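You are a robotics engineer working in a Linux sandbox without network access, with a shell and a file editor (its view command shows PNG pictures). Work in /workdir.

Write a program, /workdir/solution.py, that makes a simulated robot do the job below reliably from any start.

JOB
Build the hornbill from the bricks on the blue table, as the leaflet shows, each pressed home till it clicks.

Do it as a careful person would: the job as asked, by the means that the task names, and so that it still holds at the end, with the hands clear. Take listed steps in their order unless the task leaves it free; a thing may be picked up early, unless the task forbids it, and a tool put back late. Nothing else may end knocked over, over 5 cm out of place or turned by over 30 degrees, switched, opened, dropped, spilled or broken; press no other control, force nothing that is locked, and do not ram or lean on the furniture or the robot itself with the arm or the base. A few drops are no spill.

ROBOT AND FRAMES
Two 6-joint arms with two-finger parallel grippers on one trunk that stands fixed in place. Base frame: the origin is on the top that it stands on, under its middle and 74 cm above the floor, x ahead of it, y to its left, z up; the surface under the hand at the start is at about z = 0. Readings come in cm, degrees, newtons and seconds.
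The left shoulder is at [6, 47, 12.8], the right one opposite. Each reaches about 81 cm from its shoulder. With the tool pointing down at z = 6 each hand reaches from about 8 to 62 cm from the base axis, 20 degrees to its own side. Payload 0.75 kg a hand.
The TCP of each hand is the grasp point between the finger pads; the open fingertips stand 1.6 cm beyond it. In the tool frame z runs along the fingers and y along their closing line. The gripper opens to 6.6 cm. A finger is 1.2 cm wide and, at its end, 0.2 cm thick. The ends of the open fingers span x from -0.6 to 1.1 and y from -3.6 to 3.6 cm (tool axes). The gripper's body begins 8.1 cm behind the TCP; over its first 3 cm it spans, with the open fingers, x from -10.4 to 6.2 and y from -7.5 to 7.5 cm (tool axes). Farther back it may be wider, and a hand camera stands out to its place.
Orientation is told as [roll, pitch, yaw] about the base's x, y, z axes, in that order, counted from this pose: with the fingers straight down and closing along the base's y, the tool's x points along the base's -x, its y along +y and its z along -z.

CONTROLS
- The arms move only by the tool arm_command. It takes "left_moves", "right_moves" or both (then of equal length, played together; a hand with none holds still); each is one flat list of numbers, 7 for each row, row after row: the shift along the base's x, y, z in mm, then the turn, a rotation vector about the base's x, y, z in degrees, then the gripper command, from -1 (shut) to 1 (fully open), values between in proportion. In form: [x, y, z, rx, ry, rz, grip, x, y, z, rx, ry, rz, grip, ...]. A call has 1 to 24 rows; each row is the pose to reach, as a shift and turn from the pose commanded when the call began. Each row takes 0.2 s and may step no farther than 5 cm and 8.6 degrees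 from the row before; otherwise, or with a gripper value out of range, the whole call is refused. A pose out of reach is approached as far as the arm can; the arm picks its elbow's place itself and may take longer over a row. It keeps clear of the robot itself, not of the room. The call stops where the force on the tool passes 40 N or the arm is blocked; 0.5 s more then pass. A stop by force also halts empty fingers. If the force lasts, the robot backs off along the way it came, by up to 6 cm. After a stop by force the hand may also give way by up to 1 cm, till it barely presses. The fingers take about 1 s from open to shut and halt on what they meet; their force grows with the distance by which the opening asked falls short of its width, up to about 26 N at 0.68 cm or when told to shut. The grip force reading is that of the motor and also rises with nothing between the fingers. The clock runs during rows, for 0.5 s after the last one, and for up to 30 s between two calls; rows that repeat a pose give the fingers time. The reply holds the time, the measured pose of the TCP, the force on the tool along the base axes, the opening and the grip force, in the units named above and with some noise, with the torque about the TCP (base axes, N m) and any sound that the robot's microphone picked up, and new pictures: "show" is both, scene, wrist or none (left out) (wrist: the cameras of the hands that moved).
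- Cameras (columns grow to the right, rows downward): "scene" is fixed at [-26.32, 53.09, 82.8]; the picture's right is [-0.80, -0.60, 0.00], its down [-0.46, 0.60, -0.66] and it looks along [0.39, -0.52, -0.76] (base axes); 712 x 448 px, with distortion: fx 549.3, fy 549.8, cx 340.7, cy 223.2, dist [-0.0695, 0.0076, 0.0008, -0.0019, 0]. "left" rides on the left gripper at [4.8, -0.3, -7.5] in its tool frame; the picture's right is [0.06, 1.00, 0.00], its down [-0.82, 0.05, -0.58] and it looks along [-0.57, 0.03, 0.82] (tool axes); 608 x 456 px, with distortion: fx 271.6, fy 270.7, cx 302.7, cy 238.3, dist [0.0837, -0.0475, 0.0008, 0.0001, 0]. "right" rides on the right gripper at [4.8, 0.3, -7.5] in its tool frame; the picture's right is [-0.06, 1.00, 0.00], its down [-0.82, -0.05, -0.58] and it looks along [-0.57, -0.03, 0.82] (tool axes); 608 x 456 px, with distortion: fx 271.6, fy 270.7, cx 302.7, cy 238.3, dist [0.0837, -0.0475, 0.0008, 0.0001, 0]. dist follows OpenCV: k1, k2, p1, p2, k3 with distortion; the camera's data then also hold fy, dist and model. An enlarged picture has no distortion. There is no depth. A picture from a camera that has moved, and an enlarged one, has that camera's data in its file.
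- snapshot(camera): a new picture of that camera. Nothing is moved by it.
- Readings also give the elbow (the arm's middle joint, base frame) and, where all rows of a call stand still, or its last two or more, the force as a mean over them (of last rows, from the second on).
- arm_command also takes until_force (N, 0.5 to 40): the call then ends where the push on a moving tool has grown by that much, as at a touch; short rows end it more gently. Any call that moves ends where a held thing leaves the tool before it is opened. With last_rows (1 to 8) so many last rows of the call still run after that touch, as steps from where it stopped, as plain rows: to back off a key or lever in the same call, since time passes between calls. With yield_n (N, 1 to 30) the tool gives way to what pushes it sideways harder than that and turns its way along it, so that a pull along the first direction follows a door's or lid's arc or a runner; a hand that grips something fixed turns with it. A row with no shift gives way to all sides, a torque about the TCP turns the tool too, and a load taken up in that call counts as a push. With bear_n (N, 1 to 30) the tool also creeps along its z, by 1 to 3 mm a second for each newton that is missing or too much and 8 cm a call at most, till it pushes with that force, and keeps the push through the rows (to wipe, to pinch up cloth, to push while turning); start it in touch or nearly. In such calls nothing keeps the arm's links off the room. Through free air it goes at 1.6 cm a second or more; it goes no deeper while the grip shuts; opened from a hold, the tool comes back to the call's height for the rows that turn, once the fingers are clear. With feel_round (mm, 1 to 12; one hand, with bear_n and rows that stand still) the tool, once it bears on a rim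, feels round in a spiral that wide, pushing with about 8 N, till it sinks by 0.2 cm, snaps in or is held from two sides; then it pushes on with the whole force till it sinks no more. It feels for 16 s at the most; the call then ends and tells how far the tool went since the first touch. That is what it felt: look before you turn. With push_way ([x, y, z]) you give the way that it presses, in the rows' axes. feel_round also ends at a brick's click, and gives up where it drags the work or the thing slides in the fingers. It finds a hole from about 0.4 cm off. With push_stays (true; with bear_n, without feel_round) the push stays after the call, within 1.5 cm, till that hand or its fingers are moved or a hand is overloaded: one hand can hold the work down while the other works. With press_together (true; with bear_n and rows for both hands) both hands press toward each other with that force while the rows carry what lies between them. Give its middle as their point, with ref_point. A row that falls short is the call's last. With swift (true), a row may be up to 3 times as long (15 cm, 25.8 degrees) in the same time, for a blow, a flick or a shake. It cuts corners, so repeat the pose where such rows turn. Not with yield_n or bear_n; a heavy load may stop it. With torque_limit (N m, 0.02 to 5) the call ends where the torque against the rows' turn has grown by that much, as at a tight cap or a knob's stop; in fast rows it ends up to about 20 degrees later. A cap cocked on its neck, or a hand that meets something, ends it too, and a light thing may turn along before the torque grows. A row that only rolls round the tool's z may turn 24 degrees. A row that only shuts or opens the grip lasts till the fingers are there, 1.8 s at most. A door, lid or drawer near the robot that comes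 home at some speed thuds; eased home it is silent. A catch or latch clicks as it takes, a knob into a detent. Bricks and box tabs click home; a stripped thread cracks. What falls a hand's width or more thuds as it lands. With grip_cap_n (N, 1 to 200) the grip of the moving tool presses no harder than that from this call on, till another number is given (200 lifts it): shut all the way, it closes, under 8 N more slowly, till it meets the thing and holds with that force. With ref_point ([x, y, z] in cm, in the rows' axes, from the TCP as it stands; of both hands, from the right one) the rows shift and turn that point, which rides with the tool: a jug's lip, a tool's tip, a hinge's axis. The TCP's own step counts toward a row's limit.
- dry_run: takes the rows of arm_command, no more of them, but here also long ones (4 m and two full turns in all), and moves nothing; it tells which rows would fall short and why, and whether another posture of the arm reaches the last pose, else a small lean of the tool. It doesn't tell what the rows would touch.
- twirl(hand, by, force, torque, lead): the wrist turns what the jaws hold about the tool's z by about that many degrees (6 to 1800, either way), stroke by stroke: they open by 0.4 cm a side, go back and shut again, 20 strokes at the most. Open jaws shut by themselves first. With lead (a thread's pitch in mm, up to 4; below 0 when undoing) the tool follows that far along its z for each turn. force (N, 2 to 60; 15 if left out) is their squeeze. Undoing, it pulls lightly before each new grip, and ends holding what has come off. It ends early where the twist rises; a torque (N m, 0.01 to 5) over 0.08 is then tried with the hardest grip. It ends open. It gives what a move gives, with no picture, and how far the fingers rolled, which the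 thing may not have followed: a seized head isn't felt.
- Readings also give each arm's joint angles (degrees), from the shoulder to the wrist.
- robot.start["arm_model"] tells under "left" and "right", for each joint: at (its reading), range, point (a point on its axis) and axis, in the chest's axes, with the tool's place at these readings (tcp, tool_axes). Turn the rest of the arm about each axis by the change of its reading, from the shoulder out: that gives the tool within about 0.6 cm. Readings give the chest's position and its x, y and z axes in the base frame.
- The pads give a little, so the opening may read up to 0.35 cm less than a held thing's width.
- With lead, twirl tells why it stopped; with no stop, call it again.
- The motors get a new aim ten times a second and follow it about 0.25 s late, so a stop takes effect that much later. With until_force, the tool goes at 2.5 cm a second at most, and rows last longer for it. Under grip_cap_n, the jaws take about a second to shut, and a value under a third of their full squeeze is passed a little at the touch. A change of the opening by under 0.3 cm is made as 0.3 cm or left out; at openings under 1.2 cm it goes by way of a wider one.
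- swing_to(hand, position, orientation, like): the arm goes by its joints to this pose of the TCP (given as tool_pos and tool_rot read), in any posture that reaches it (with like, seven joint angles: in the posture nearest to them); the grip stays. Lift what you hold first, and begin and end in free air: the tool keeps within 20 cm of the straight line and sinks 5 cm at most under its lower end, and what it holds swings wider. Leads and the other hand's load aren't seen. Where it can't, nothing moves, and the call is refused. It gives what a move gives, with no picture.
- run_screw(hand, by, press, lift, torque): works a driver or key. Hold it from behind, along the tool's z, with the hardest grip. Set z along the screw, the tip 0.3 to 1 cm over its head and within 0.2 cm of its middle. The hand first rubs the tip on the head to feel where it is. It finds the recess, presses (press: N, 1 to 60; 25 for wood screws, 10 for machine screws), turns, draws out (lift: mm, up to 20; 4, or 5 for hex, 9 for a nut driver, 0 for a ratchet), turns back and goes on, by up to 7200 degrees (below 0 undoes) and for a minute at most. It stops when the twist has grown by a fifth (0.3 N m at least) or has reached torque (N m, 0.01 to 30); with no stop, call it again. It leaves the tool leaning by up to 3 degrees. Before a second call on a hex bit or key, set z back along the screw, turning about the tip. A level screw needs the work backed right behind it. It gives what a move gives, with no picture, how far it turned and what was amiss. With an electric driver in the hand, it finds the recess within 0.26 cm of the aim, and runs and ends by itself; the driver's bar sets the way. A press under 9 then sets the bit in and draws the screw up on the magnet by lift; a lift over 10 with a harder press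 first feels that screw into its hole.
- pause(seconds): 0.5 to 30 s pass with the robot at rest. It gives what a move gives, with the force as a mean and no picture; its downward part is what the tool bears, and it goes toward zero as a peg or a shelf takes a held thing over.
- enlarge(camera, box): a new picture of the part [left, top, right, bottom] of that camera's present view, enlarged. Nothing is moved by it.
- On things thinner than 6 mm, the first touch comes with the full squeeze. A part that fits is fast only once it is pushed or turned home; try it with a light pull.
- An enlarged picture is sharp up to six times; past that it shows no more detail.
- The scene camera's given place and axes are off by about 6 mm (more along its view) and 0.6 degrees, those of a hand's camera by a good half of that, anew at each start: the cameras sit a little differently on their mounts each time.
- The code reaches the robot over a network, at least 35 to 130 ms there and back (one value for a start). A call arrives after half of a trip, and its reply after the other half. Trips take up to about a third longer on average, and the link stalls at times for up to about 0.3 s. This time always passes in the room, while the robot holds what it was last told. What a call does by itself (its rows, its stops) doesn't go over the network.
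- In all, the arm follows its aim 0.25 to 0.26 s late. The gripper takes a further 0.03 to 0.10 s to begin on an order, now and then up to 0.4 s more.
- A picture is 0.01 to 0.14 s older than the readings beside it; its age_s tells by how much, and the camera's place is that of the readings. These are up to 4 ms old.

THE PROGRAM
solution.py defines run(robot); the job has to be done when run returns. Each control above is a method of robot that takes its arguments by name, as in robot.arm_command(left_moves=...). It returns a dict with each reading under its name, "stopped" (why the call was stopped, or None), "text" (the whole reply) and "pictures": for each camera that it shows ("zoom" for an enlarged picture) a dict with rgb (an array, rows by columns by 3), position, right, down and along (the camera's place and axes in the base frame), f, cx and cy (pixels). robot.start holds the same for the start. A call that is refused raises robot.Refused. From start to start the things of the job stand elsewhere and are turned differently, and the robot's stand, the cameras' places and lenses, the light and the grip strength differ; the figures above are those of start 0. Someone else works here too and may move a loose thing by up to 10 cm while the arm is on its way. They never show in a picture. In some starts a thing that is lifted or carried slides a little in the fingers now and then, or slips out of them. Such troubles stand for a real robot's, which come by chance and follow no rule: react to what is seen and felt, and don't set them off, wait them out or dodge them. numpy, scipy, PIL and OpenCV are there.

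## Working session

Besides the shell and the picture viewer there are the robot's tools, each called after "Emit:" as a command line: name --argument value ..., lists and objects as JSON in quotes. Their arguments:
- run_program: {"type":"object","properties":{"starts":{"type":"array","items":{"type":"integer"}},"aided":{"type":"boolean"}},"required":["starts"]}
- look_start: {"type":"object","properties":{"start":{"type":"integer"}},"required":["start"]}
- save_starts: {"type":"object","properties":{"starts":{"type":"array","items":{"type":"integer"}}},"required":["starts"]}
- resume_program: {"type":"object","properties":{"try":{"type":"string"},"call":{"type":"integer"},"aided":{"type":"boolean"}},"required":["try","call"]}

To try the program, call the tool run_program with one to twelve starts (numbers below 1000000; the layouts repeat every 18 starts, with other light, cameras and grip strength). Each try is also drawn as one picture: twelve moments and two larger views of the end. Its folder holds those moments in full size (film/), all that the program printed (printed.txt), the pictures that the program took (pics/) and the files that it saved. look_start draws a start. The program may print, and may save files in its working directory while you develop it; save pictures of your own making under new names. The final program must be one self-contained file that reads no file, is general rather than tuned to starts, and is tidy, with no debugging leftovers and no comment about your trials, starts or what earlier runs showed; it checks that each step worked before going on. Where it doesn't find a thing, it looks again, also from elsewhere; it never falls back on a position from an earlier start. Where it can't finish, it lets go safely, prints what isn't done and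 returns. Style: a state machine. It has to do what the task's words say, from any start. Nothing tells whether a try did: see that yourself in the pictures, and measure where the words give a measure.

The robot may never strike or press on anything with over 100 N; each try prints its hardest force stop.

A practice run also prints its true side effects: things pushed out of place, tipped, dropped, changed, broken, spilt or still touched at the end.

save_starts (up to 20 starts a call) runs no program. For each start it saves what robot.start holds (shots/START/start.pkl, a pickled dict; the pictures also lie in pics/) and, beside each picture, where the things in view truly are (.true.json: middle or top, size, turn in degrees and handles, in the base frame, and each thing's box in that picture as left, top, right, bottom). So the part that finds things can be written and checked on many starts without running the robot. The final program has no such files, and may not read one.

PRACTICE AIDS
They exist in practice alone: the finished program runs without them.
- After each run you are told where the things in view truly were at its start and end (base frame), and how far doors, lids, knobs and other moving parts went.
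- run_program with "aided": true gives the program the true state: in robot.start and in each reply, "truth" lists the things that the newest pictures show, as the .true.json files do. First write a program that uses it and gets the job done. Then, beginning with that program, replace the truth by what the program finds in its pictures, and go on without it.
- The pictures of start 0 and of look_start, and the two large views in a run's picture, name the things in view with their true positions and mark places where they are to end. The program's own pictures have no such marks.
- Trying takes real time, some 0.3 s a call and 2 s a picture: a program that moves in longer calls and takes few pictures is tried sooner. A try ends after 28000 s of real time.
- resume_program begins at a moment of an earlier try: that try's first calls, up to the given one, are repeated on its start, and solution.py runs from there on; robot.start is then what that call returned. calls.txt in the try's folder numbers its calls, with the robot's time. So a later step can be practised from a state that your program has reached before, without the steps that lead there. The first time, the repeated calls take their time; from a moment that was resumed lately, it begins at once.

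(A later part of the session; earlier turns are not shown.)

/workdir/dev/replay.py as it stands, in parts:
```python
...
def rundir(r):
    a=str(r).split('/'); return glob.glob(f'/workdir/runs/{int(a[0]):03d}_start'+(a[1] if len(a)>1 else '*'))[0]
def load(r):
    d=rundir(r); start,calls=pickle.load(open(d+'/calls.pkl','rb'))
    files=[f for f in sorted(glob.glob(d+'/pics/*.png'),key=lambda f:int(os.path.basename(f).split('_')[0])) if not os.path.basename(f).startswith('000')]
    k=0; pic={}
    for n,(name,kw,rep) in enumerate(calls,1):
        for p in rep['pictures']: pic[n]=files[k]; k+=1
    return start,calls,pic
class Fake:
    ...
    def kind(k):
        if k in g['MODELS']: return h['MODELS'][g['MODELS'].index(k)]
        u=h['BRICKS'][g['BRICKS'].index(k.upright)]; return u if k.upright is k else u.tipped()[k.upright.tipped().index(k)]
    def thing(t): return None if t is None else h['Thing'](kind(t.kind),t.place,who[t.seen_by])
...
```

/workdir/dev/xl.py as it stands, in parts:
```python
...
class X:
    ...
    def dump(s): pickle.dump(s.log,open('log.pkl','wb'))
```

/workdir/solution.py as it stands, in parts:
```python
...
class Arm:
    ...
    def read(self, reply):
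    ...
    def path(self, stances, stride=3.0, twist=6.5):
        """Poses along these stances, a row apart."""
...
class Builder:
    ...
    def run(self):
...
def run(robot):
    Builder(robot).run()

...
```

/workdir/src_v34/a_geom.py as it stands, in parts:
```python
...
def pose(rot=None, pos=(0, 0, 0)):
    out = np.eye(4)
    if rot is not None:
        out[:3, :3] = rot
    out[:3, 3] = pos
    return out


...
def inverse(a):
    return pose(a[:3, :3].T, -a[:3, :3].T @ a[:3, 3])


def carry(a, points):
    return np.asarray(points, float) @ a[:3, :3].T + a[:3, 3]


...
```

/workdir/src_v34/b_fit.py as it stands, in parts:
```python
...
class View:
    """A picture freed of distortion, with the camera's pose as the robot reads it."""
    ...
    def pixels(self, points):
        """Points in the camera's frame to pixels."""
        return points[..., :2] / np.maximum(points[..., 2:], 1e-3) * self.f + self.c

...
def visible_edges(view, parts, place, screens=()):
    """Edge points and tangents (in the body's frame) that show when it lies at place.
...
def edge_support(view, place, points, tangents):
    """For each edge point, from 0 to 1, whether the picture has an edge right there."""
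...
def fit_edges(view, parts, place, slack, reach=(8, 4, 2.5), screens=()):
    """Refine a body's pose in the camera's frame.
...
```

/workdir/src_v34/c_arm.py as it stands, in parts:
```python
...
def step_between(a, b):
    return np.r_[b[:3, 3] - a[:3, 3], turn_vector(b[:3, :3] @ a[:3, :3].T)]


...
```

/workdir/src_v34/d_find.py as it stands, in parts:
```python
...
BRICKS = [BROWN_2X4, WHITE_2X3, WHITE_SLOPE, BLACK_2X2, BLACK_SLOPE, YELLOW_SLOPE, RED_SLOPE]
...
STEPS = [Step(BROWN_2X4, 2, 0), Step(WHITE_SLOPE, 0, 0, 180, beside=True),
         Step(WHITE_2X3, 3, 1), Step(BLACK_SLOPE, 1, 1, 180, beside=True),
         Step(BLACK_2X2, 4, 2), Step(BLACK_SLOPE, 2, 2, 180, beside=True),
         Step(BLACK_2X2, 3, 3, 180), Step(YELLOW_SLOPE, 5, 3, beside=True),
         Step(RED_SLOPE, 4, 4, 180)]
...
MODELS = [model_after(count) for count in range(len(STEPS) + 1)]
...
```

```bash
cd /workdir && cat src/c_arm.py
```

```text
# ----------------------------------------------------------------------------
# The arms. All poses are those of the grip: the point between the fingertips.
# ----------------------------------------------------------------------------

TIPS = pose(pos=(0.3, 0, 1.6))                               # the grip in the tool's frame
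FULL_GAP = 6.6
JOINTS = [0, 1, 3, 4, 5, 6]
DEAD_BAND = np.array([0.4, 0.7, 0.5, 0.4, 0.5, 0.85])        # degrees that a joint trails its command
GIVE = np.array([0, 0.23, 0.24, 0, 0, 0])                    # degrees that it yields per N m
UPPER_AND_FOREARM, WRIST_TO_TIPS, WRIST_LIMIT = 60.2, 21.6, 168.0


class Halted(Exception):
    """A move ended early: the arm met something, or the brick left the fingers."""


def nudged(a, step):
    """The pose shifted and turned by a step of six numbers in the base's axes."""
    return pose(turn(step[3:]) @ a[:3, :3], a[:3, 3] + step[:3])


def step_between(a, b):
    return np.r_[b[:3, 3] - a[:3, 3], turn_vector(b[:3, :3] @ a[:3, :3].T)]


def raised(a, height):
    return pose(pos=(0, 0, height)) @ a


class Arm:
    """One arm with its gripper. It commands each joint ahead by that joint's dead band."""

    def __init__(self, robot, side):
        self.robot, self.side = robot, side
        model = robot.start["arm_model"][side]
        chest = pose(Rotation.from_matrix(np.transpose(robot.start["chest axes"])).as_matrix(),
                     robot.start["chest position"])
        self.zero = np.array(model["at"])[JOINTS]
        self.pivots = carry(chest, model["point"])[JOINTS]
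        self.axes = unit(np.array(model["axis"])[JOINTS]) @ chest[:3, :3].T
        axes = Rotation.from_matrix(np.transpose(model["tool_axes"])).as_matrix()
        self.home = chest @ pose(axes, model["tcp"]) @ TIPS
        self.shoulder = self.pivots[1]
        self.lean_error, self.rise_error, self.errors_seen = np.zeros(3), 0.0, []
        self.clicks = 0                    # heard during its moves, less the pops of bricks that came loose again
        self.read(robot.start)
        self.aim = self.pose               # where the command brings the grip if nothing is in the way
        self.lead = np.zeros(6)            # how far the command is ahead of the aim, joint by joint
        self.opening = FULL_GAP

    def read(self, reply):
        side = self.side
        rot = Rotation.from_euler("xyz", reply[side + "_tool_rot"], degrees=True).as_matrix()
        self.pose = self.corrected(pose(rot @ FINGERS_DOWN, reply[side + "_tool_pos"]) @ TIPS)
        self.joints = np.array(reply[side + "_joint angles"])[JOINTS]
        self.gap = reply[side + "_finger_gap"]
        self.force = np.array(reply[side + "_wrist_force"])
        sounds = str(reply.get("heard"))
        self.clicks += sounds.count("click") - sounds.count("pop")

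    def bearing(self, grip):
        return np.degrees(np.arctan2(*(grip[:2, 3] - self.shoulder[:2])[::-1]))

    def corrected(self, grip, way=1):
        """A pose as the motors read it, put right by what the camera has shown (way -1: back)."""
        return nudged(grip, way * np.r_[0, 0, self.rise_error, turn([0, 0, self.bearing(grip)]) @ self.lean_error])

    def level_by(self, place):
        """Correct the readings so that a thing seen at this place stands level on the table, if it may."""
        tilt = turn_onto(place[:3, 2], UP)
        height = (self.pose[:3, 3] + tilt @ (place[:3, 3] - self.pose[:3, 3]))[2]
        errors = np.r_[self.lean_error + turn([0, 0, -self.bearing(self.pose)]) @ turn_vector(tilt), self.rise_error - height]
        odd = errors - np.median(self.errors_seen or [errors], 0)
        if norm(odd[:3]) > 3 or abs(odd[3]) > 0.8:
            return
        self.errors_seen.append(errors)
        self.lean_error, self.rise_error = errors[:3], errors[3]
        step = np.r_[0, 0, -height, turn_vector(tilt)]
        self.pose, self.aim = nudged(self.pose, step), nudged(self.aim, step)

    def forward(self, joints):
        """The grip's pose at these joint angles, and its step for a degree of each joint."""
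        chain, pivots, axes = np.eye(4), [], []
        for axis, pivot, rot in zip(self.axes, self.pivots, turn(self.axes * (joints - self.zero)[:, None])):
            pivots.append(carry(chain, pivot))
            axes.append(chain[:3, :3] @ axis)
            chain = chain @ pose(rot, pivot - rot @ pivot)
        grip = chain @ self.home
        return grip, np.r_[np.radians(np.cross(axes, grip[:3, 3] - pivots)).T, np.transpose(axes)]

    def solve(self, goal, joints):
        for _ in range(4):
            grip, rates = self.forward(joints)
            change = np.linalg.solve(rates.T @ rates + 1e-5 * np.eye(6), rates.T @ step_between(grip, goal))
            joints = joints + np.clip(change, -15, 15)
        return joints, rates

    def stance(self, grip):
        """A pose as bearing and distance from the shoulder, height, wrist angle and two tilts."""
        bearing, tilt = self.bearing(grip), turn_onto(-UP, grip[:3, 2])
        wrist = wrap(yaw_of(tilt.T @ grip[:3, :3] @ FINGERS_DOWN) - bearing)
        return np.r_[bearing, norm(grip[:2, 3] - self.shoulder[:2]), grip[2, 3], wrist, turn_vector(tilt)[:2]]

    def pose_of(self, stance):
        bearing, distance, height, wrist, *tilt = stance
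        x, y = self.shoulder[:2] + distance * turn([0, 0, bearing])[:2, 0]
        return pose(turn([*tilt, 0]) @ turn([0, 0, bearing + wrist]) @ FINGERS_DOWN, (x, y, height))

    def spare_reach(self, grips):
        """By how much the arm could reach beyond the farthest of these poses."""
        x, y, z = (grips[:, :3, 3] - WRIST_TO_TIPS * grips[:, :3, 2] - self.shoulder).T
        outward = np.hypot(x, y) - WRIST_TO_TIPS * np.radians(self.lean_error[1])
        return UPPER_AND_FOREARM - np.hypot(outward, z - self.rise_error).max()

    def within_reach(self, stance, spare):
        """The stance, drawn in as far as it takes to have so much reach to spare."""
        return stance - np.eye(6)[1] * 1.3 * max(0, spare - self.spare_reach(self.pose_of(stance)[None]))

    def can_take(self, grips):
        """Whether the robot's own check lets the arm go to these poses, one after the other."""
        start, rows = self.corrected(self.aim, -1) @ inverse(TIPS), []
        yaw = self.stance(self.aim)[[0, 3]].sum()
        for grip in grips:
            step = step_between(start, self.corrected(grip, -1) @ inverse(TIPS))
            wanted = self.stance(grip)[[0, 3]].sum() - yaw
            ways = [step[3:] + laps * 360 * unit(step[3:]) for laps in (0, -1)]
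            rows += [*10 * step[:3], *min(ways, key=lambda way: norm(way - wanted * UP)), 1.0]
        try:
            return "short" not in self.robot.dry_run(**{self.side + "_moves": rows})["text"]
        except self.robot.Refused:
            return False

    def path(self, stances, stride=3.0, twist=6.5):
        """Poses along these stances, a row apart."""
        poses = []
        for a, b in zip(stances, stances[1:]):
            change = b - a
            length = norm([np.radians(change[0]) * max(a[1], b[1]), *change[1:3]])
            angle = abs(change[0] + change[3]) + norm(change[4:])
            count = int(np.ceil(max(length / stride, angle / twist, 1e-3)))
            poses += [self.pose_of(a + change * k / count) for k in range(1, count + 1)]
        return poses

    def believe(self, share=1.0, drift=np.zeros(6)):
        """Take this share of the last miss, less a drift after it, as lasting: the next move makes up for it."""
        self.aim = nudged(self.aim, (step_between(self.aim, self.pose) - drift) * share)

    def follow(self, poses, opening=None, pushes=None):
        """Go through these poses, a row each, pushing down by so many newtons."""
        self.opening = self.opening if opening is None else opening
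        start = self.corrected(self.aim, -1)
        joints, rates = self.solve(start, self.joints)
        rows = [(nudged(start, rates @ self.lead), self.aim)]
        for aim, push in zip(poses, pushes or [None] * len(poses)):
            goal, before = self.corrected(aim, -1), joints
            joints, rates = self.solve(goal, joints)
            if push is None:
                self.lead = np.clip(self.lead + 8 * (joints - before), -DEAD_BAND, DEAD_BAND)
            else:
                self.lead = -GIVE * np.degrees(rates[2]) * push / 100
            last = rows[-1][0]
            step = step_between(last, nudged(goal, rates @ self.lead))
            count = int(max(norm(step[:3]) / 4.6, norm(step[3:]) / 8.3)) + 1
            rows += [(nudged(last, step * k / count), aim) for k in range(1, count + 1)]
        while len(rows) > 1:
            tools = [command @ inverse(TIPS) for command, _ in rows[:22]]
            moves = [[*step_between(tools[0], tool) * [10, 10, 10, 1, 1, 1], 2 * self.opening / FULL_GAP - 1]
                     for tool in tools[1:]]
            reply = self.robot.arm_command(**{self.side + "_moves": np.ravel(moves).tolist()})
            self.read(reply)
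            rows = rows[len(moves):]
            self.aim = rows[0][1]
            miss = step_between(self.aim, self.pose)
            if reply["stopped"] or norm(miss[:3]) > 3.0 or norm(miss[3:]) > 10:
                self.aim, self.lead = self.pose, np.zeros(6)
                raise Halted(reply["stopped"] or "the arm fell short")

    def go(self, goal, via=(), stride=3.0, opening=None):
        self.believe()
        self.follow(self.path([self.stance(self.pose), *via, self.stance(goal)], stride), opening)

    def rise(self, height, stride=3.0):
        self.go(self.pose_of(self.within_reach(self.stance(raised(self.pose, height)), 0.5)), stride=stride)

    def set_fingers(self, opening):
        self.follow([self.aim] * 2, opening)

    def push(self, goal, before, force):
        """Change the downward push toward the goal; slowly, since a jerk makes bricks pop loose."""
        pushes = np.linspace(before, force, int(abs(force - before) / 2) + 2)[1:]
        self.follow([goal] * len(pushes), pushes=list(pushes))

    def ease(self):
        """Stop pushing: command the grip to where it is."""
        self.follow([self.pose] * 2, pushes=[0, 0])

    def stroke(self, goal, away=np.zeros(3), depth=0.0):
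        """Back off, come down onto the goal with every joint on the move, and go on down by depth.

        Joints that all arrive from a known side stop much more exactly than after a small correction.
        """
        rates = self.solve(self.corrected(goal, -1), self.joints)[1]
        down = np.linalg.solve(rates, np.r_[-1.2 * UP, 0, 0, 0])
        change = down + np.linalg.solve(rates, np.r_[-away, 0, 0, 0])
        way = np.sign(np.where(np.abs(change) > 0.15, change, down))
        way[0] = np.sign(change[0]) if abs(change[0]) > 0.15 else 1
        way[3] = np.sign(rates[:3, 0] @ rates[:3, 3]) * way[0]
        way[5] = 1
        back = -rates @ (way * np.maximum(np.abs(change), (0.4, 0.35, 0.35, 0.4, 0.35, 0.8)))
        start = nudged(goal, back)
        poses = [raised(self.aim, 0.6)] if self.aim[2, 3] < goal[2, 3] + 0.6 else []
        poses += self.path([self.stance((poses or [self.aim])[0]), self.stance(start)], 1.2) + [start]
        poses += [nudged(goal, back * share) for share in (0.78, 0.58, 0.4, 0.25, 0.13, 0.05, 0)]
        poses += [raised(goal, -depth * share) for share in (0.33, 0.67, 1) if depth]
        self.follow(poses)
```

View /workdir/v/a.png

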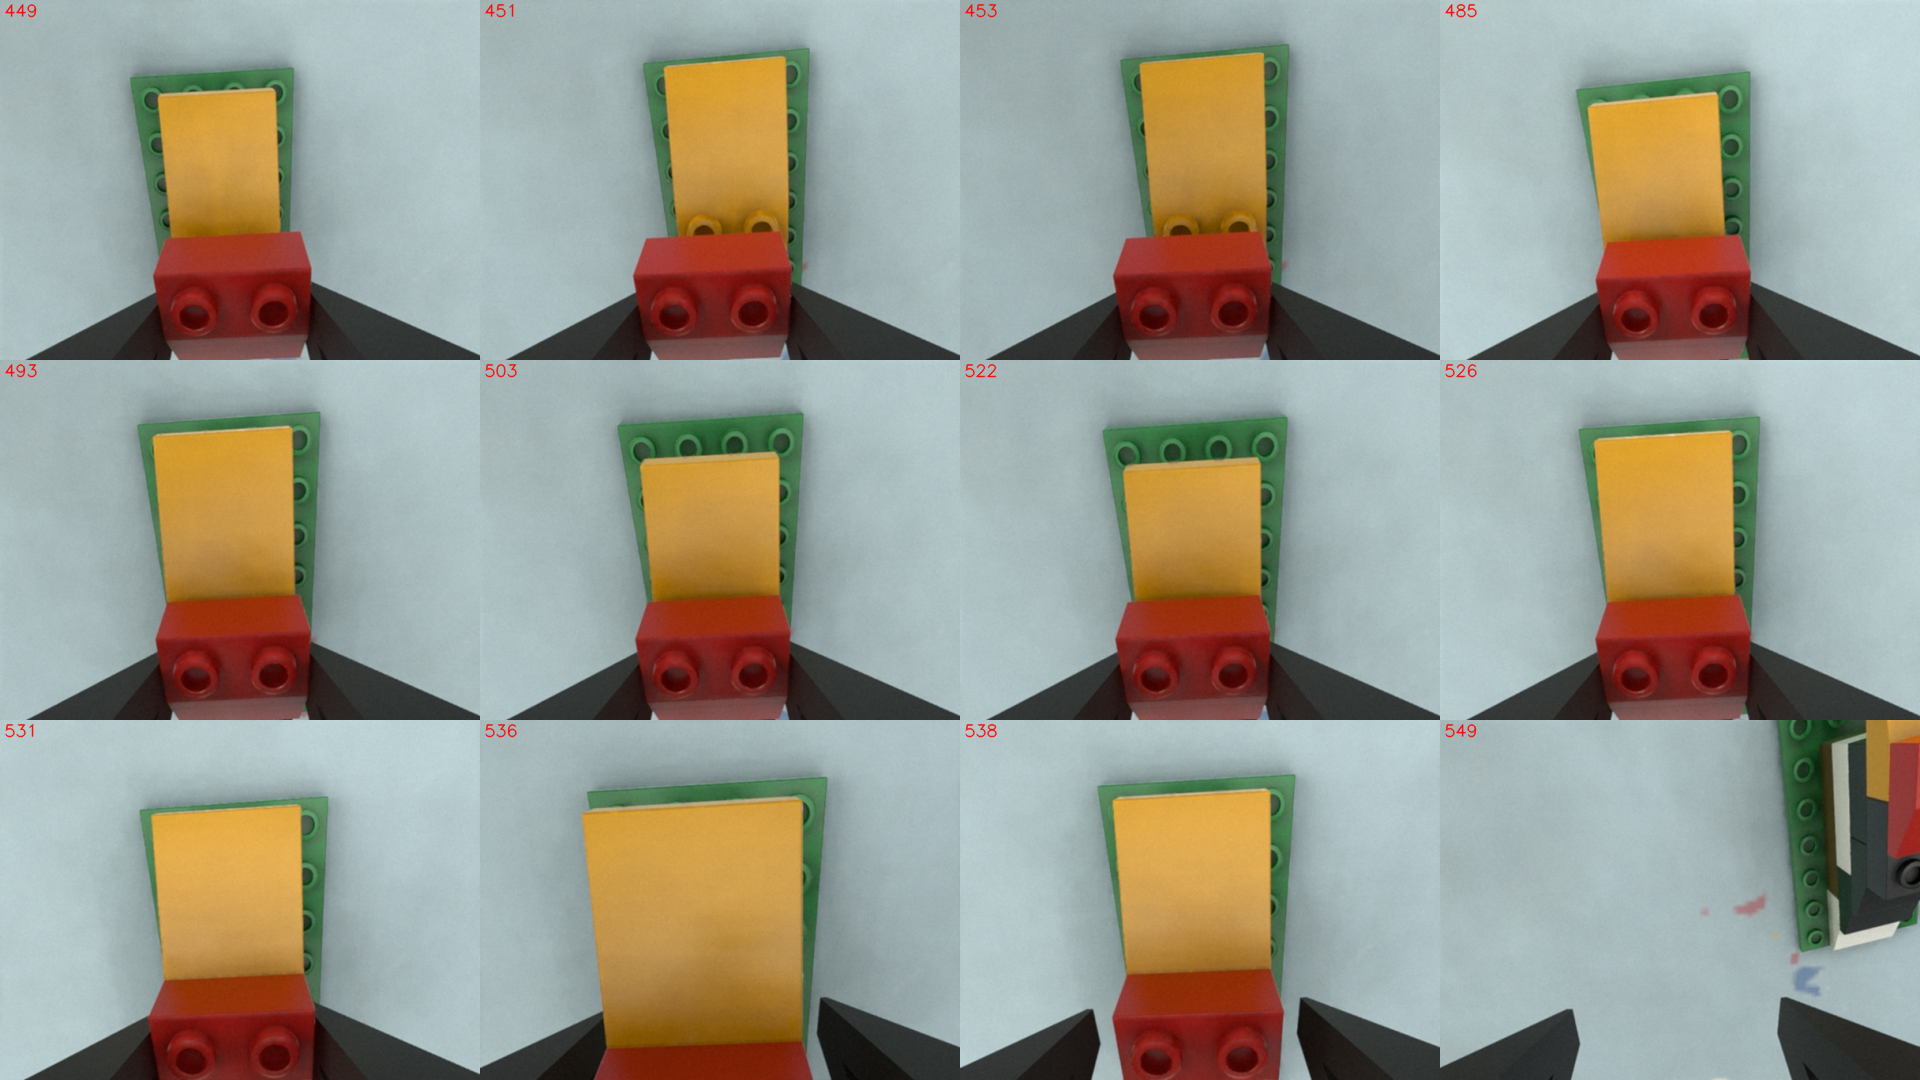

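View /workdir/runs/034_start126/film.png

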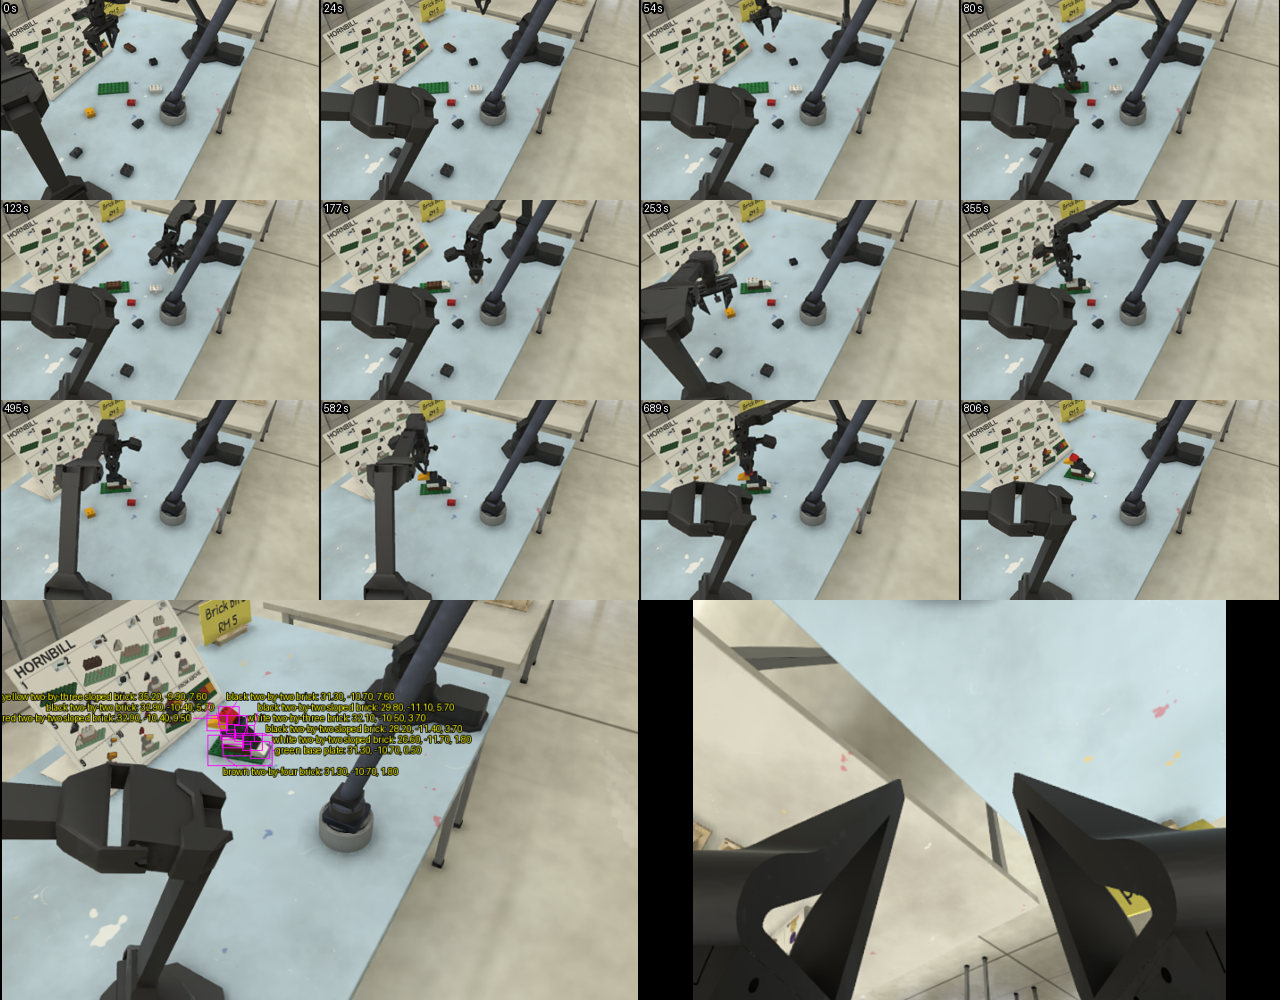

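```bash
cd /workdir && cat src/b_fit.py && sed -n '/^def track/,/^def identify/p' src/d_find.py && cat dev/replay.py dev/x/t1.py
```

```text
# ----------------------------------------------------------------------------
# Pictures, and fitting the edges of known solids to them
# ----------------------------------------------------------------------------

class View:
    """A picture freed of distortion, with the camera's pose as the robot reads it."""

    def __init__(self, picture):
        self.rgb = np.ascontiguousarray(picture["rgb"], np.uint8)
        self.height, self.width = self.rgb.shape[:2]
        self.f = np.array([picture["f"], picture.get("fy", picture["f"])], float)
        self.c = np.array([picture["cx"], picture["cy"]], float)
        self.valid = np.ones(self.rgb.shape[:2], bool)
        if np.any(picture.get("dist", 0)):
            lens = np.array([[self.f[0], 0, self.c[0]], [0, self.f[1], self.c[1]], [0, 0, 1]])
            u, v = cv2.initUndistortRectifyMap(lens, np.array(picture["dist"], float), None, lens,
                                               (self.width, self.height), cv2.CV_32FC1)
            self.rgb = cv2.remap(self.rgb, u, v, cv2.INTER_CUBIC, borderMode=cv2.BORDER_REPLICATE)
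            self.valid = (u >= 0) & (v >= 0) & (u <= self.width - 1) & (v <= self.height - 1)
        axes = np.array([picture["right"], picture["down"], picture["along"]], float).T
        self.pose = pose(Rotation.from_matrix(axes).as_matrix(), picture["position"])
        self._slopes = None

    def pixels(self, points):
        """Points in the camera's frame to pixels."""
        return points[..., :2] / np.maximum(points[..., 2:], 1e-3) * self.f + self.c

    def rays(self, pixels):
        flat = (np.asarray(pixels, float) - self.c) / self.f
        return np.concatenate([flat, np.ones_like(flat[..., :1])], -1)

    def inside(self, pixels, margin=0):
        return ((pixels >= margin) & (pixels <= np.array([self.width, self.height]) - 1 - margin)).all(-1)

    def lookup(self, image, pixels):
        u = np.clip(np.rint(pixels[..., 0]), 0, self.width - 1).astype(int)
        v = np.clip(np.rint(pixels[..., 1]), 0, self.height - 1).astype(int)
        return image[v, u]

    def slopes(self):
        """The colour gradient as three planes (xx, xy, yy), in units of the picture's grain."""
        if self._slopes is None:
            tone = np.sqrt(cv2.GaussianBlur(self.rgb.astype(np.float32), (0, 0), 0.8) + 12)
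            grey = tone.mean(2, keepdims=True)
            tone = np.concatenate([grey, 0.6 * (tone - grey)], 2)
            gx, gy = cv2.Scharr(tone, -1, 1, 0), cv2.Scharr(tone, -1, 0, 1)
            planes = np.dstack([(gx * gx).sum(2), (gx * gy).sum(2), (gy * gy).sum(2)])
            self._slopes = planes / max(np.percentile(planes[::3, ::3, 0] + planes[::3, ::3, 2], 45), 0.05)
        return self._slopes

    def edge_strength(self, pixels, normals):
        """How strong an edge with these normals is at these pixels (rows share a normal)."""
        s = cv2.remap(self.slopes(), pixels.astype(np.float32), None, cv2.INTER_LINEAR)
        nx, ny = normals[:, :1], normals[:, 1:]
        across = s[..., 0] * nx * nx + 2 * s[..., 1] * nx * ny + s[..., 2] * ny * ny
        whole = s[..., 0] + s[..., 2] + 1e-6
        return np.sqrt(across.clip(0)) * (across / whole).clip(0, 1) ** 3


def visible_edges(view, parts, place, screens=()):
    """Edge points and tangents (in the body's frame) that show when it lies at place.

    parts and screens list (solid, pose): parts in the body's frame, screens in the camera's.
    """
    points = np.concatenate([carry(at, solid.points) for solid, at in parts])
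    tangents = np.concatenate([solid.tangents @ at[:3, :3].T for solid, at in parts])
    seen = carry(place, points)
    pixels = view.pixels(seen)
    end_on = np.abs((unit(seen) * (tangents @ place[:3, :3].T)).sum(1)) > 0.95
    keep = (seen[:, 2] > 1) & ~end_on & view.inside(pixels, 3) & view.lookup(view.valid, pixels)
    blockers = [(solid, place @ at, -0.012) for solid, at in parts] + [(s, at, 0.06) for s, at in screens]
    for solid, at, grow in blockers:
        back = inverse(at)
        keep[keep] = ~solid.hides(carry(back, seen[keep]), back[:3, 3], grow)
    return points[keep], tangents[keep]


def edge_pixels(view, place, points, tangents):
    """Pixels, normals, and how each moves along its normal with the body's shift and turn."""
    seen = carry(place, points)
    pixels = view.pixels(seen)
    along = unit(view.pixels(seen + 0.01 * tangents @ place[:3, :3].T) - pixels)
    normals = np.c_[-along[:, 1], along[:, 0]]
    scaled = normals * view.f / seen[:, 2:]
    pull = np.c_[scaled, -(scaled * seen[:, :2]).sum(1) / seen[:, 2]] @ place[:3, :3]
    return pixels, normals, np.c_[pull, np.radians(np.cross(points, pull))]


def edge_support(view, place, points, tangents):
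    """For each edge point, from 0 to 1, whether the picture has an edge right there."""
    if not len(points):
        return np.zeros(0)
    pixels, normals, _ = edge_pixels(view, place, points, tangents)
    offsets = np.array([-2.5, -0.8, 0, 0.8, 2.5])
    strength = view.edge_strength(pixels[:, None] + offsets[:, None] * normals[:, None], normals)
    here = strength[:, 1:4].max(1)
    ridge = (here / (strength[:, [0, 4]].max(1) + 1e-6)).clip(0, 1.2) / 1.2
    return here ** 2 / (here ** 2 + 2.5 ** 2) * ridge ** 2


def fit_edges(view, parts, place, slack, reach=(8, 4, 2.5), screens=()):
    """Refine a body's pose in the camera's frame.

    slack tells how far it may be from place: three shifts (cm) and three turns (degrees) in
    its own axes. reach lists the search widths in pixels. Gives the pose and the edges' support.
    """
    anchor = place
    stiffness = np.diag(1 / np.square(np.asarray(slack, float)))
    for width in reach:
        points, tangents = visible_edges(view, parts, place, screens)
        if len(points) < 12:
            return place, np.zeros(1)
        pixels, normals, rates = edge_pixels(view, place, points, tangents)
        offsets = np.arange(-np.ceil(1.6 * width) - 1, np.ceil(1.6 * width) + 1.1, 0.5)
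        strength = view.edge_strength(pixels[:, None] + offsets[:, None] * normals[:, None], normals)
        before, here, after = strength[:, :-2], strength[:, 1:-1], strength[:, 2:]
        weight = np.where((here > before) & (here >= after), here ** 2 / (here ** 2 + 3.0 ** 2), 0)
        spots = offsets[1:-1] + 0.25 * (after - before) / np.maximum(2 * here - before - after, 1e-6)
        best = np.argsort(-weight, axis=1)[:, :8]
        weight, spots = np.take_along_axis(weight, best, 1), np.take_along_axis(spots, best, 1)
        off = inverse(anchor) @ place
        off = np.r_[off[:3, 3], turn_vector(off)]
        step = np.zeros(6)
        for sigma in np.geomspace(0.6 * width, max(0.7, 0.2 * width), 10):
            misses = spots - (rates @ step)[:, None]
            votes = weight * np.exp(-0.5 * (misses / sigma) ** 2)
            total = votes.sum(1)
            miss = (votes * misses).sum(1) / (total + 1e-9)
            trust = total / (total + 0.25) / (6 * sigma ** 2)
            normal = (rates.T * trust) @ rates + stiffness
            step += np.linalg.solve(normal, rates.T @ (trust * miss) - stiffness @ (off + step))
        place = place @ pose(turn(step[3:]), step[:3])
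    return place, edge_support(view, place, points, tangents)


def slide_search(view, parts, place, width, screens=(), count=1):
    """Poses to which the body comes when its edges slide over the picture to where they fit."""
    points, tangents = visible_edges(view, parts, place, screens)
    if len(points) < 12:
        return []
    every = max(1, len(points) // 260)
    pixels, normals, _ = edge_pixels(view, place, points[::every], tangents[::every])
    stride = max(1.5, width / 20)
    line = np.arange(-width, width + 0.1, stride)
    shifts = np.stack(np.meshgrid(line, line), -1).reshape(-1, 2)
    strength = view.edge_strength(pixels[:, None] + shifts[None], normals)
    score = (strength ** 2 / (strength ** 2 + 3.0 ** 2)).mean(0).reshape(len(line), -1).astype(np.float32)
    peaks = np.flatnonzero(score >= cv2.dilate(score, np.ones((5, 5))))
    peaks = peaks[np.argsort(-score.ravel()[peaks])[:count]]
    middle = carry(place, points.mean(0))
    moves = [view.rays(view.pixels(middle) + shifts[k]) * middle[2] - middle for k in peaks]
    return [(float(score.ravel()[k]), pose(pos=move) @ place) for k, move in zip(peaks, moves)]
def track(view, parts, place, width, slack=(0.6, 0.6, 0.6, 2, 2, 4), screens=()):
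    """The support and pose (in the camera's frame) of a body that lies within width (cm) of place."""
    slid = slide_search(view, parts, place, width * view.f[0] / place[2, 3], screens, count=3)
    results = []
    for start, reach in [(place, (5, 3, 2, 2))] + [(start, (12, 8, 6, 4, 2.5, 2)) for _, start in [(0, place)] + slid]:
        found, support = fit_edges(view, parts, start, slack, reach, screens)
        results.append((support.mean() - 0.04 * norm(found[:3, 3] - place[:3, 3]), support.mean(), found))
    return max(results, key=lambda result: result[0])[1:]


def share_in_view(view, kind, place):
    outline = cv2.convexHull(view.pixels(carry(place, kind.hull)).astype(np.float32))
    return np.count_nonzero(outline_mask(view, [kind.hull], place) & view.valid) / max(cv2.contourArea(outline), 1)


def share_explained(view, blob, kind, place):
    """How many of the edges inside a blob are this kind's own."""
    slopes, inner = view.slopes(), cv2.erode(blob.mask.view(np.uint8), disc(4)) > 0
    edges = inner & (slopes[..., 0] + slopes[..., 2] > 30)
    u, v = np.rint(view.pixels(carry(place, visible_edges(view, kind.parts, place)[0]))).astype(int).T
    own = np.zeros(inner.shape, np.uint8)
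    own[v, u] = 1
    own = cv2.dilate(own, disc(2 + 0.1 * view.f[0] / place[2, 3])) > 0
    return 1 - np.count_nonzero(edges & ~own) / (np.count_nonzero(edges) + 0.1 * np.count_nonzero(inner) + 1)


def identify(view, blob, kinds, hunches=(), lean=0):
"""replay(run, upto): run that try's own solution.py on its recorded replies; returns (globals, builder, last view pictures)"""
import glob,pickle,sys,os,cv2,numpy as np
np.set_printoptions(precision=2, suppress=True, linewidth=170)
class Stop(BaseException): pass
def rundir(r):
    a=str(r).split('/'); return glob.glob(f'/workdir/runs/{int(a[0]):03d}_start'+(a[1] if len(a)>1 else '*'))[0]
def load(r):
    d=rundir(r); start,calls=pickle.load(open(d+'/calls.pkl','rb'))
    files=[f for f in sorted(glob.glob(d+'/pics/*.png'),key=lambda f:int(os.path.basename(f).split('_')[0])) if not os.path.basename(f).startswith('000')]
    k=0; pic={}
    for n,(name,kw,rep) in enumerate(calls,1):
        for p in rep['pictures']: pic[n]=files[k]; k+=1
    return start,calls,pic
class Fake:
    class Refused(Exception): pass
    def __init__(s,r,upto):
        s.start,s.calls,s.pic=load(r); s.n=0; s.upto=upto
    def __getattr__(s,name):
        def call(**k):
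            if s.n>=s.upto or s.n>=len(s.calls): raise Stop
            nm,kw,rep=s.calls[s.n]; s.n+=1
            assert nm==name,(s.n,nm,name)
            for p in rep['pictures']: rep['pictures'][p]['rgb']=cv2.imread(s.pic[s.n])[:,:,::-1].copy()
            return rep
        return call
def replay(r,upto,src=None,talk=False):
    """stops just before call upto+1 ... with the picture of call upto+1 given by picture(r,upto+1)"""
    g={}; code=open(src or rundir(r)+'/solution.py').read().split('# ---- dev only')[0]
    exec(compile(code,'sol','exec'),g); fk=Fake(r,upto)
    g['note']=(lambda *a: print(fk.n,*[np.round(x,2) if isinstance(x,(np.ndarray,float)) else x for x in a])) if talk else (lambda *a:None)
    full=open(src or rundir(r)+'/solution.py').read()
    if '# fake slips' in full: exec(full[full.index('SEED,K0='):],g)
    b=g['Builder'](fk)
    try: b.run()
    except Stop: pass
    fk.upto=10**9
    return g,b,fk
def current(b,g):
    """a builder of the present src with the state of b"""
    h={}; exec(compile(''.join(open(f).read() for f in sorted(glob.glob('/workdir/src/*.py'))),'new','exec'),h)
    h['note']=lambda *a: print('   ',b.robot.n,*[np.round(x,2) if isinstance(x,(np.ndarray,float)) else x for x in a])
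    n=h['Builder'](b.robot); who={None:None,b.scene:n.scene,**dict(zip(b.arms,n.arms))}
    def kind(k):
        if k in g['MODELS']: return h['MODELS'][g['MODELS'].index(k)]
        u=h['BRICKS'][g['BRICKS'].index(k.upright)]; return u if k.upright is k else u.tipped()[k.upright.tipped().index(k)]
    def thing(t): return None if t is None else h['Thing'](kind(t.kind),t.place,who[t.seen_by])
    for a,o in zip(n.arms,b.arms): a.__dict__.update(o.__dict__); n.eyes[a].mount=b.eyes[o].mount
    n.scene.first.pose=b.scene.first.pose; t,o=n.table,b.table
    t.bricks,t.model,t.leaflet,t.built=[thing(x) for x in o.bricks],thing(o.model),o.leaflet,o.built
    n.arm=who[b.arm]; n.brick=t.bricks[o.bricks.index(b.brick)] if b.brick in o.bricks else thing(b.brick)
    n.grip,n.hold,n.miss,n.surveyed=b.grip,b.hold,b.miss,b.surveyed
    return h,n
if __name__=='__main__':   # pictures of calls: replay.py run out cols width call call ...
    _,_,pic=load(sys.argv[1]); ims=[]; cols,w=int(sys.argv[3]),int(sys.argv[4])
    ns=[]
    for a in sys.argv[5:]:
        if '-' in a: lo,hi=map(int,a.split('-')); ns+=[n for n in pic if lo<=n<=hi]
        else: ns.append(int(a))
    for n in ns:
        im=cv2.imread(pic[n]); im=cv2.resize(im,(w,w*3//4),interpolation=cv2.INTER_AREA); cv2.putText(im,str(n),(4,16),0,0.55,(0,0,255),1,cv2.LINE_AA); ims.append(im)
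    while len(ims)%cols: ims.append(np.zeros_like(ims[0]))
    cv2.imwrite(sys.argv[2],np.vstack([np.hstack(ims[i:i+cols]) for i in range(0,len(ims),cols)]))
import sys,time; sys.path.insert(0,'/workdir/dev')
from replay import *
def job(a):
    r,n,what=a
    g,b,fk=replay(r,n-1); h,nb=current(b,g); print(r,n,what,flush=True); t=time.time()
    if what=='examine':
        cam=nb.eyes[nb.arm]; v=nb.look(cam,(0,0,1,1))
        for bl in h['find_blobs'](v,[nb.step.kind.colour]): nb.examine(cam,bl,v)
    if what=='sight':
        cam=nb.eyes[nb.arm]; print(nb.sight(nb.brick,nb.look(cam,(0,0,1,1)),2.5,least=.7) is not None)
    if what=='miss': nb.measure_miss()
    print('   time',round(time.time()-t,1),flush=True)
for a in eval(sys.argv[1]): job(a)
```

```bash
cd /workdir && cat > dev/x/dump.py <<'E'
"""dump.py RUN/START: the inputs and results of every measure_miss of a try"""
import sys,time,pickle; sys.path.insert(0,'/workdir/dev')
from replay import *
r=sys.argv[1]
g={}; code=open(rundir(r)+'/solution.py').read().split('# ---- dev only')[0]
exec(compile(code,'sol','exec'),g); fk=Fake(r,10**9); g['note']=lambda *a:None
B=g['Builder']; out=[]; old=B.sight
def sight(s,thing,view,width,screens=(),least=0.5):
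    before=thing.place; res=old(s,thing,view,width,screens,least)
    if thing is s.table.model and s.hold is not None:
        out.append(dict(n=fk.n,file=fk.pic[fk.n],built=s.table.built,before=before,after=res,pose=view.pose,f=view.f,c=view.c,hold=s.hold,mount=s.eyes[s.arm].mount,arm=s.arm.pose,force=s.arm.force,kind=g['BRICKS'].index(s.brick.kind.upright)))
    return res
B.sight=sight
try: B(fk).run()
except Stop: pass
pickle.dump(out,open('/workdir/dev/x/miss_%s.pkl'%r.replace('/','_'),'wb')); print(r,len(out))
E
export OMP_NUM_THREADS=1 OPENBLAS_NUM_THREADS=1; (time python dev/x/dump.py 34/126) 2>&1 | grep -v '^$' & 
python - <<'E'
import glob,re,numpy as np
# tilt changes of the model's sight during fit_on, per step
rows={}
for d in sorted(glob.glob('/workdir/runs/03[04]_start*')):
    L=open(d+'/log.txt').read().split('\n'); built=0; k=0
    for i,l in enumerate(L):
        w=l.split()
        if len(w)>4 and w[1]=='state': built=int(w[4]); k=0; st=w[2]
        if len(w)>2 and w[1]=='MISS':
            j=i-1
            while 'sight' not in L[j] and j>i-3: j-=1
            if 'sight' in L[j]:
                v=[float(x) for x in re.findall(r'-?\d+\.\d+',L[j])]
                if k>0 or st=='press': rows.setdefault(built,[]).append((np.hypot(v[4],v[5]),d[-12:],w[0],v[0],st))
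            k+=1
for b in sorted(rows):
    a=np.array([r[0] for r in rows[b]]); print(b+1,len(a),np.percentile(a,[50,90,99]).round(2),[(round(r[0],1),)+r[1:] for r in rows[b] if r[0]>1.2])
E
wait
```

```text
1 101 [0.13 0.25 0.48] []
2 88 [0.1  0.16 0.36] []
3 112 [0.09 0.37 0.44] []
4 86 [0.09 0.2  1.02] [(np.float64(1.3), '030_start106', '448', 0.76, 'fit_on')]
5 98 [0.09 0.18 0.36] []
6 93 [0.09 0.21 0.36] []
7 92 [0.08 0.17 0.35] []
8 90 [0.13 0.46 2.55] [(np.float64(1.7), '030_start100', '563', 0.74, 'press'), (np.float64(3.1), '030_start109', '506', 0.89, 'fit_on'), (np.float64(1.8), '030_start109', '513', 0.71, 'press'), (np.float64(2.5), '030_start109', '686', 0.93, 'fit_on')]
9 102 [0.09 0.46 4.  ] [(np.float64(2.2), '034_start126', '493', 0.83, 'fit_on'), (np.float64(2.5), '034_start126', '495', 0.83, 'fit_on'), (np.float64(4.0), '034_start126', '506', 0.78, 'fit_on'), (np.float64(2.7), '034_start126', '508', 0.85, 'fit_on'), (np.float64(2.1), '034_start126', '512', 0.83, 'fit_on'), (np.float64(2.1), '034_start126', '516', 0.83, 'fit_on'), (np.float64(2.6), '034_start126', '518', 0.83, 'fit_on'), (np.float64(5.2), '034_start126', '522', 0.79, 'fit_on')]
The hornbill is built.
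34/126 67
real	1m27.456s
user	1m27.046s
sys	0m1.152s
```

```bash
cd /workdir && cat > dev/x/mfit.py <<'E'
import sys,glob,pickle,cv2,numpy as np
np.set_printoptions(precision=2, suppress=True, linewidth=170)
h={}; exec(compile(''.join(open(f).read() for f in sorted(glob.glob('/workdir/src/*.py'))),'new','exec'),h); h['note']=lambda *a:None
globals().update(h)
def view_of(d):
    p=d['pose']; return View(dict(rgb=cv2.imread(d['file'])[:,:,::-1],f=d['f'][0],fy=d['f'][1],cx=d['c'][0],cy=d['c'][1],right=p[:3,0],down=p[:3,1],along=p[:3,2],position=p[:3,3]))
def draw(v,parts,place,screens,im=None,col=(0,0,255)):
    im=v.rgb[:,:,::-1].copy() if im is None else im
    pts,tg=visible_edges(v,parts,place,screens); s=edge_support(v,place,pts,tg)
    for p,q in zip(v.pixels(carry(place,pts)),s): cv2.circle(im,(int(p[0]*16),int(p[1]*16)),14,col if q<0.5 else (255,0,0),-1,cv2.LINE_AA,4)
    return im
def data(r): return {d['n']:d for d in pickle.load(open('/workdir/dev/x/miss_%s.pkl'%r.replace('/','_'),'rb'))}
E
cat > /tmp/t.py <<'E'
exec(open('/workdir/dev/x/mfit.py').read())
D=data('34/126'); ims=[]
for n in (491,493,495,497):
    d=D[n]; v=view_of(d); sc=[(BRICKS[d['kind']].solid,d['mount']@d['hold'])]; parts=MODELS[d['built']].parts
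    a=draw(v,parts,inverse(v.pose)@d['after'],sc)
    f,s=fit_edges(v,parts,inverse(v.pose)@D[491]['after'],(0.6,0.6,0.6,.2,.2,4),(8,5,3,2),sc)
    print(n,s.mean(),len(s),step_between(D[491]['after'],v.pose@f),10*(inverse(v.pose@f@STEPS[8].seat)@d['arm']@d['hold'])[:3,3])
    b=draw(v,parts,f,sc); ims.append(np.vstack([a[40:420,140:470],b[40:420,140:470]]))
print(a.shape); cv2.imwrite('/workdir/v/a.png',cv2.resize(np.hstack(ims),None,fx=1.4,fy=1.4))
E
python /tmp/t.py
```

```text
491 0.8322444827883533 400 [-0.    0.   -0.    0.   -0.   -0.02] [-0.89 -0.01  3.82]
493 0.8268582741357001 399 [ 0.01  0.01  0.02  0.01 -0.04 -0.07] [0.81 0.85 3.74]
495 0.7841229091666586 427 [-0.06 -0.09 -0.01  0.11 -0.1  -0.21] [-4.26 -0.3   3.84]
497 0.763539546065106 467 [-0.05 -0.07  0.02  0.13 -0.14 -0.31] [-6.55 -1.05  4.06]
(454, 608, 3)
```

View /workdir/v/a.png

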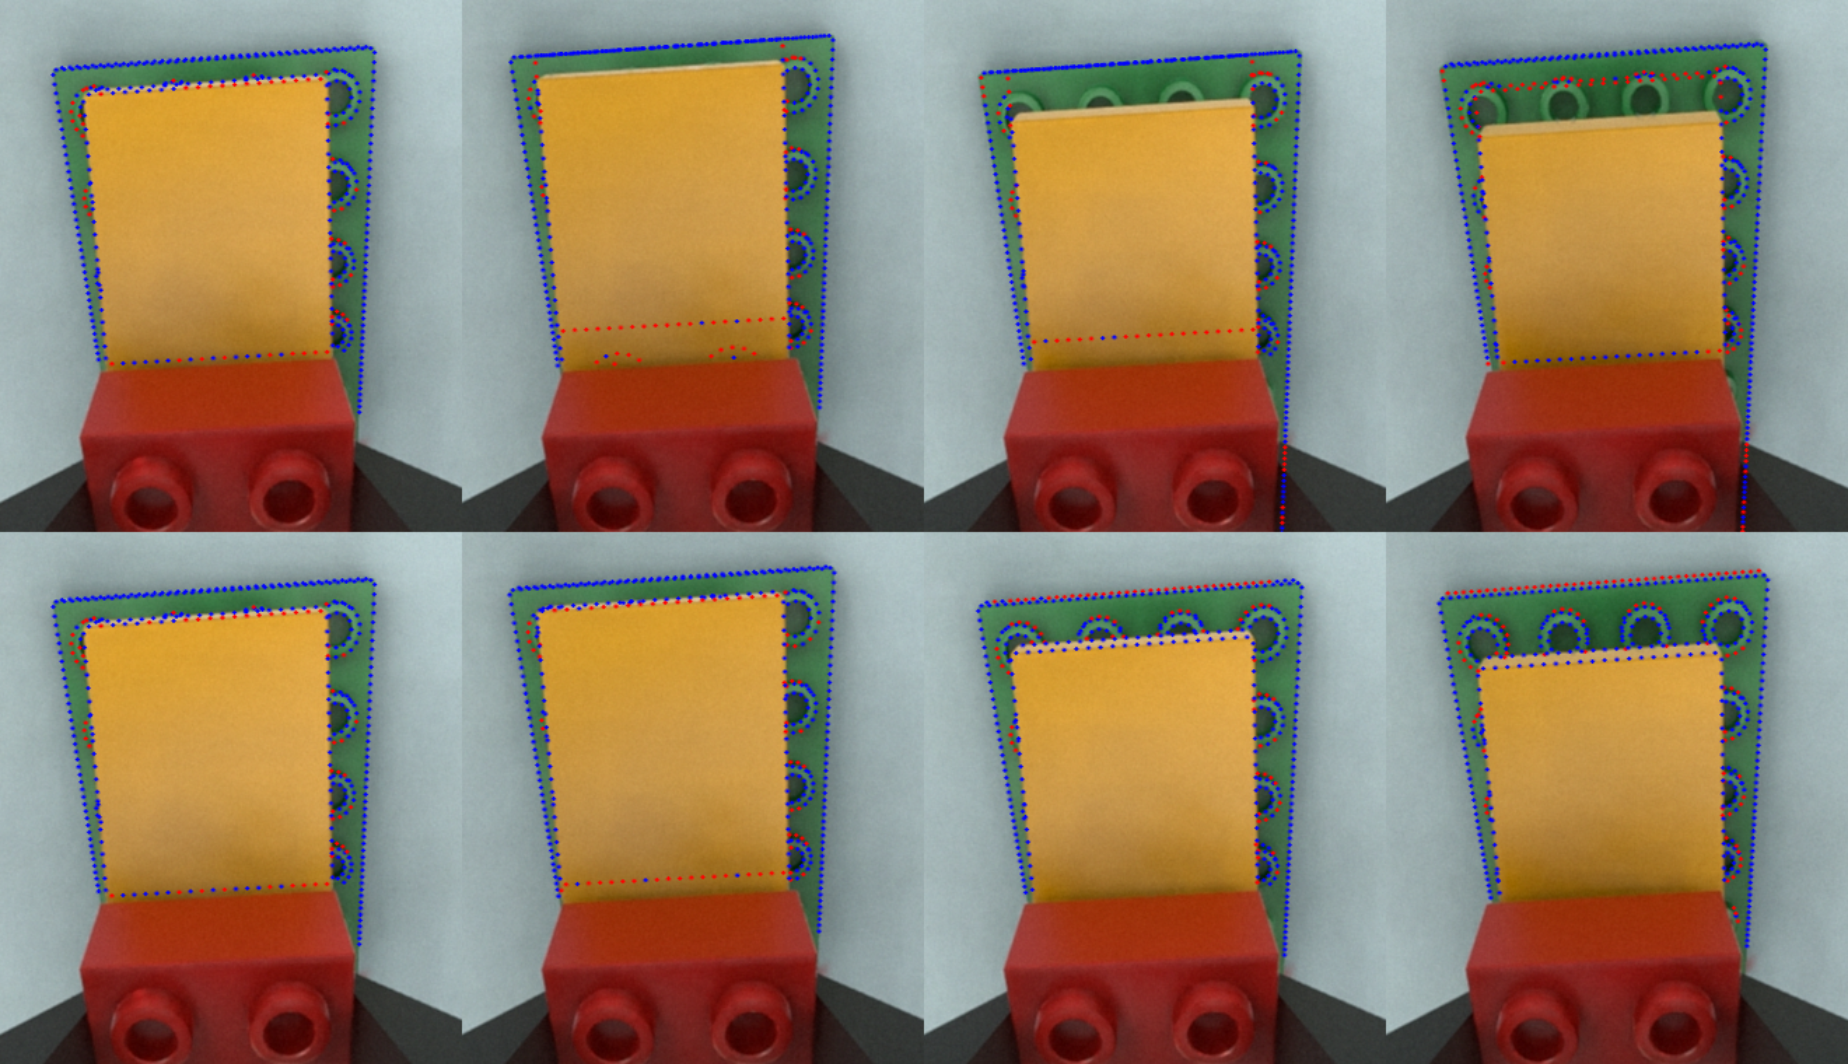

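```bash
cd /workdir && python - <<'E'
import glob,re,numpy as np
for d in sorted(glob.glob('/workdir/runs/0[23][0-9]_start*')):
    if int(d.split('/')[-1][:3])<26: continue
    try: L=open(d+'/log.txt').read().split('\n')
    except: continue
    k=0
    for i,l in enumerate(L):
        w=l.split()
        if len(w)>4 and w[1]=='state': built=int(w[4]); k=0; st=w[2]
        if len(w)>2 and w[1]=='MISS':
            v=[float(x) for x in re.findall(r'-?\d+\.\d+',l)]
            if k>0 and st=='fit_on' and v[2]>13: print(d[-12:],w[0],'step',built+1,'k',k,'h',v[2],'Fz',v[8],'lagz',v[11])
            k+=1
E
python dev/sum.py 34 112 | grep HALT; python dev/sum.py 34 127 | grep HALT
```

```text
030_start108 107 step 2 k 1 h 14.02 Fz -0.2 lagz 4.57
030_start110 409 step 8 k 1 h 14.46 Fz 2.0 lagz 3.36
s/033_start0 132 step 2 k 1 h 13.35 Fz 0.5 lagz 3.97
s/033_start4 340 step 5 k 1 h 26.78 Fz 29.1 lagz 17.65
s/033_start4 347 step 5 k 1 h 27.24 Fz 29.7 lagz 17.94
s/033_start4 349 step 5 k 2 h 26.75 Fz 33.4 lagz 13.91
s/033_start4 437 step 5 k 1 h 22.94 Fz 23.2 lagz 13.51
s/033_start4 439 step 5 k 2 h 23.14 Fz 38.6 lagz 13.09
034_start126 127 step 2 k 1 h 14.13 Fz 0.8 lagz 4.99
034_start126 219 step 4 k 1 h 14.65 Fz 2.1 lagz 5.54
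034_start126 451 step 9 k 1 h 22.37 Fz 1.6 lagz 13.25
034_start126 453 step 9 k 2 h 20.58 Fz 1.7 lagz 11.36
034_start127 299 step 6 k 1 h 13.27 Fz -0.9 lagz 3.49
[358] step 6: <bla2x2s/L 4.80> app gr PUT@375 HALT@379(row 3 (left hand): the held thing left the tool) DROP@379 look_round <bla2x2s/R 1.22> app gr fit... pr click20. H0.88/-0.36 TAMP@422 click30 H0.89/-0.33
[428] step 9: <red2x2s/R 5.40> app gr PUT@446 HALT@451(row 1 (right hand): the held thing left the tool) DROP@451 look_round <red2x2s/L 1.04> app gr fit... pr. H0.75/0.25 NOCLICK TAMP@494 click30 H0.78/0.16
```

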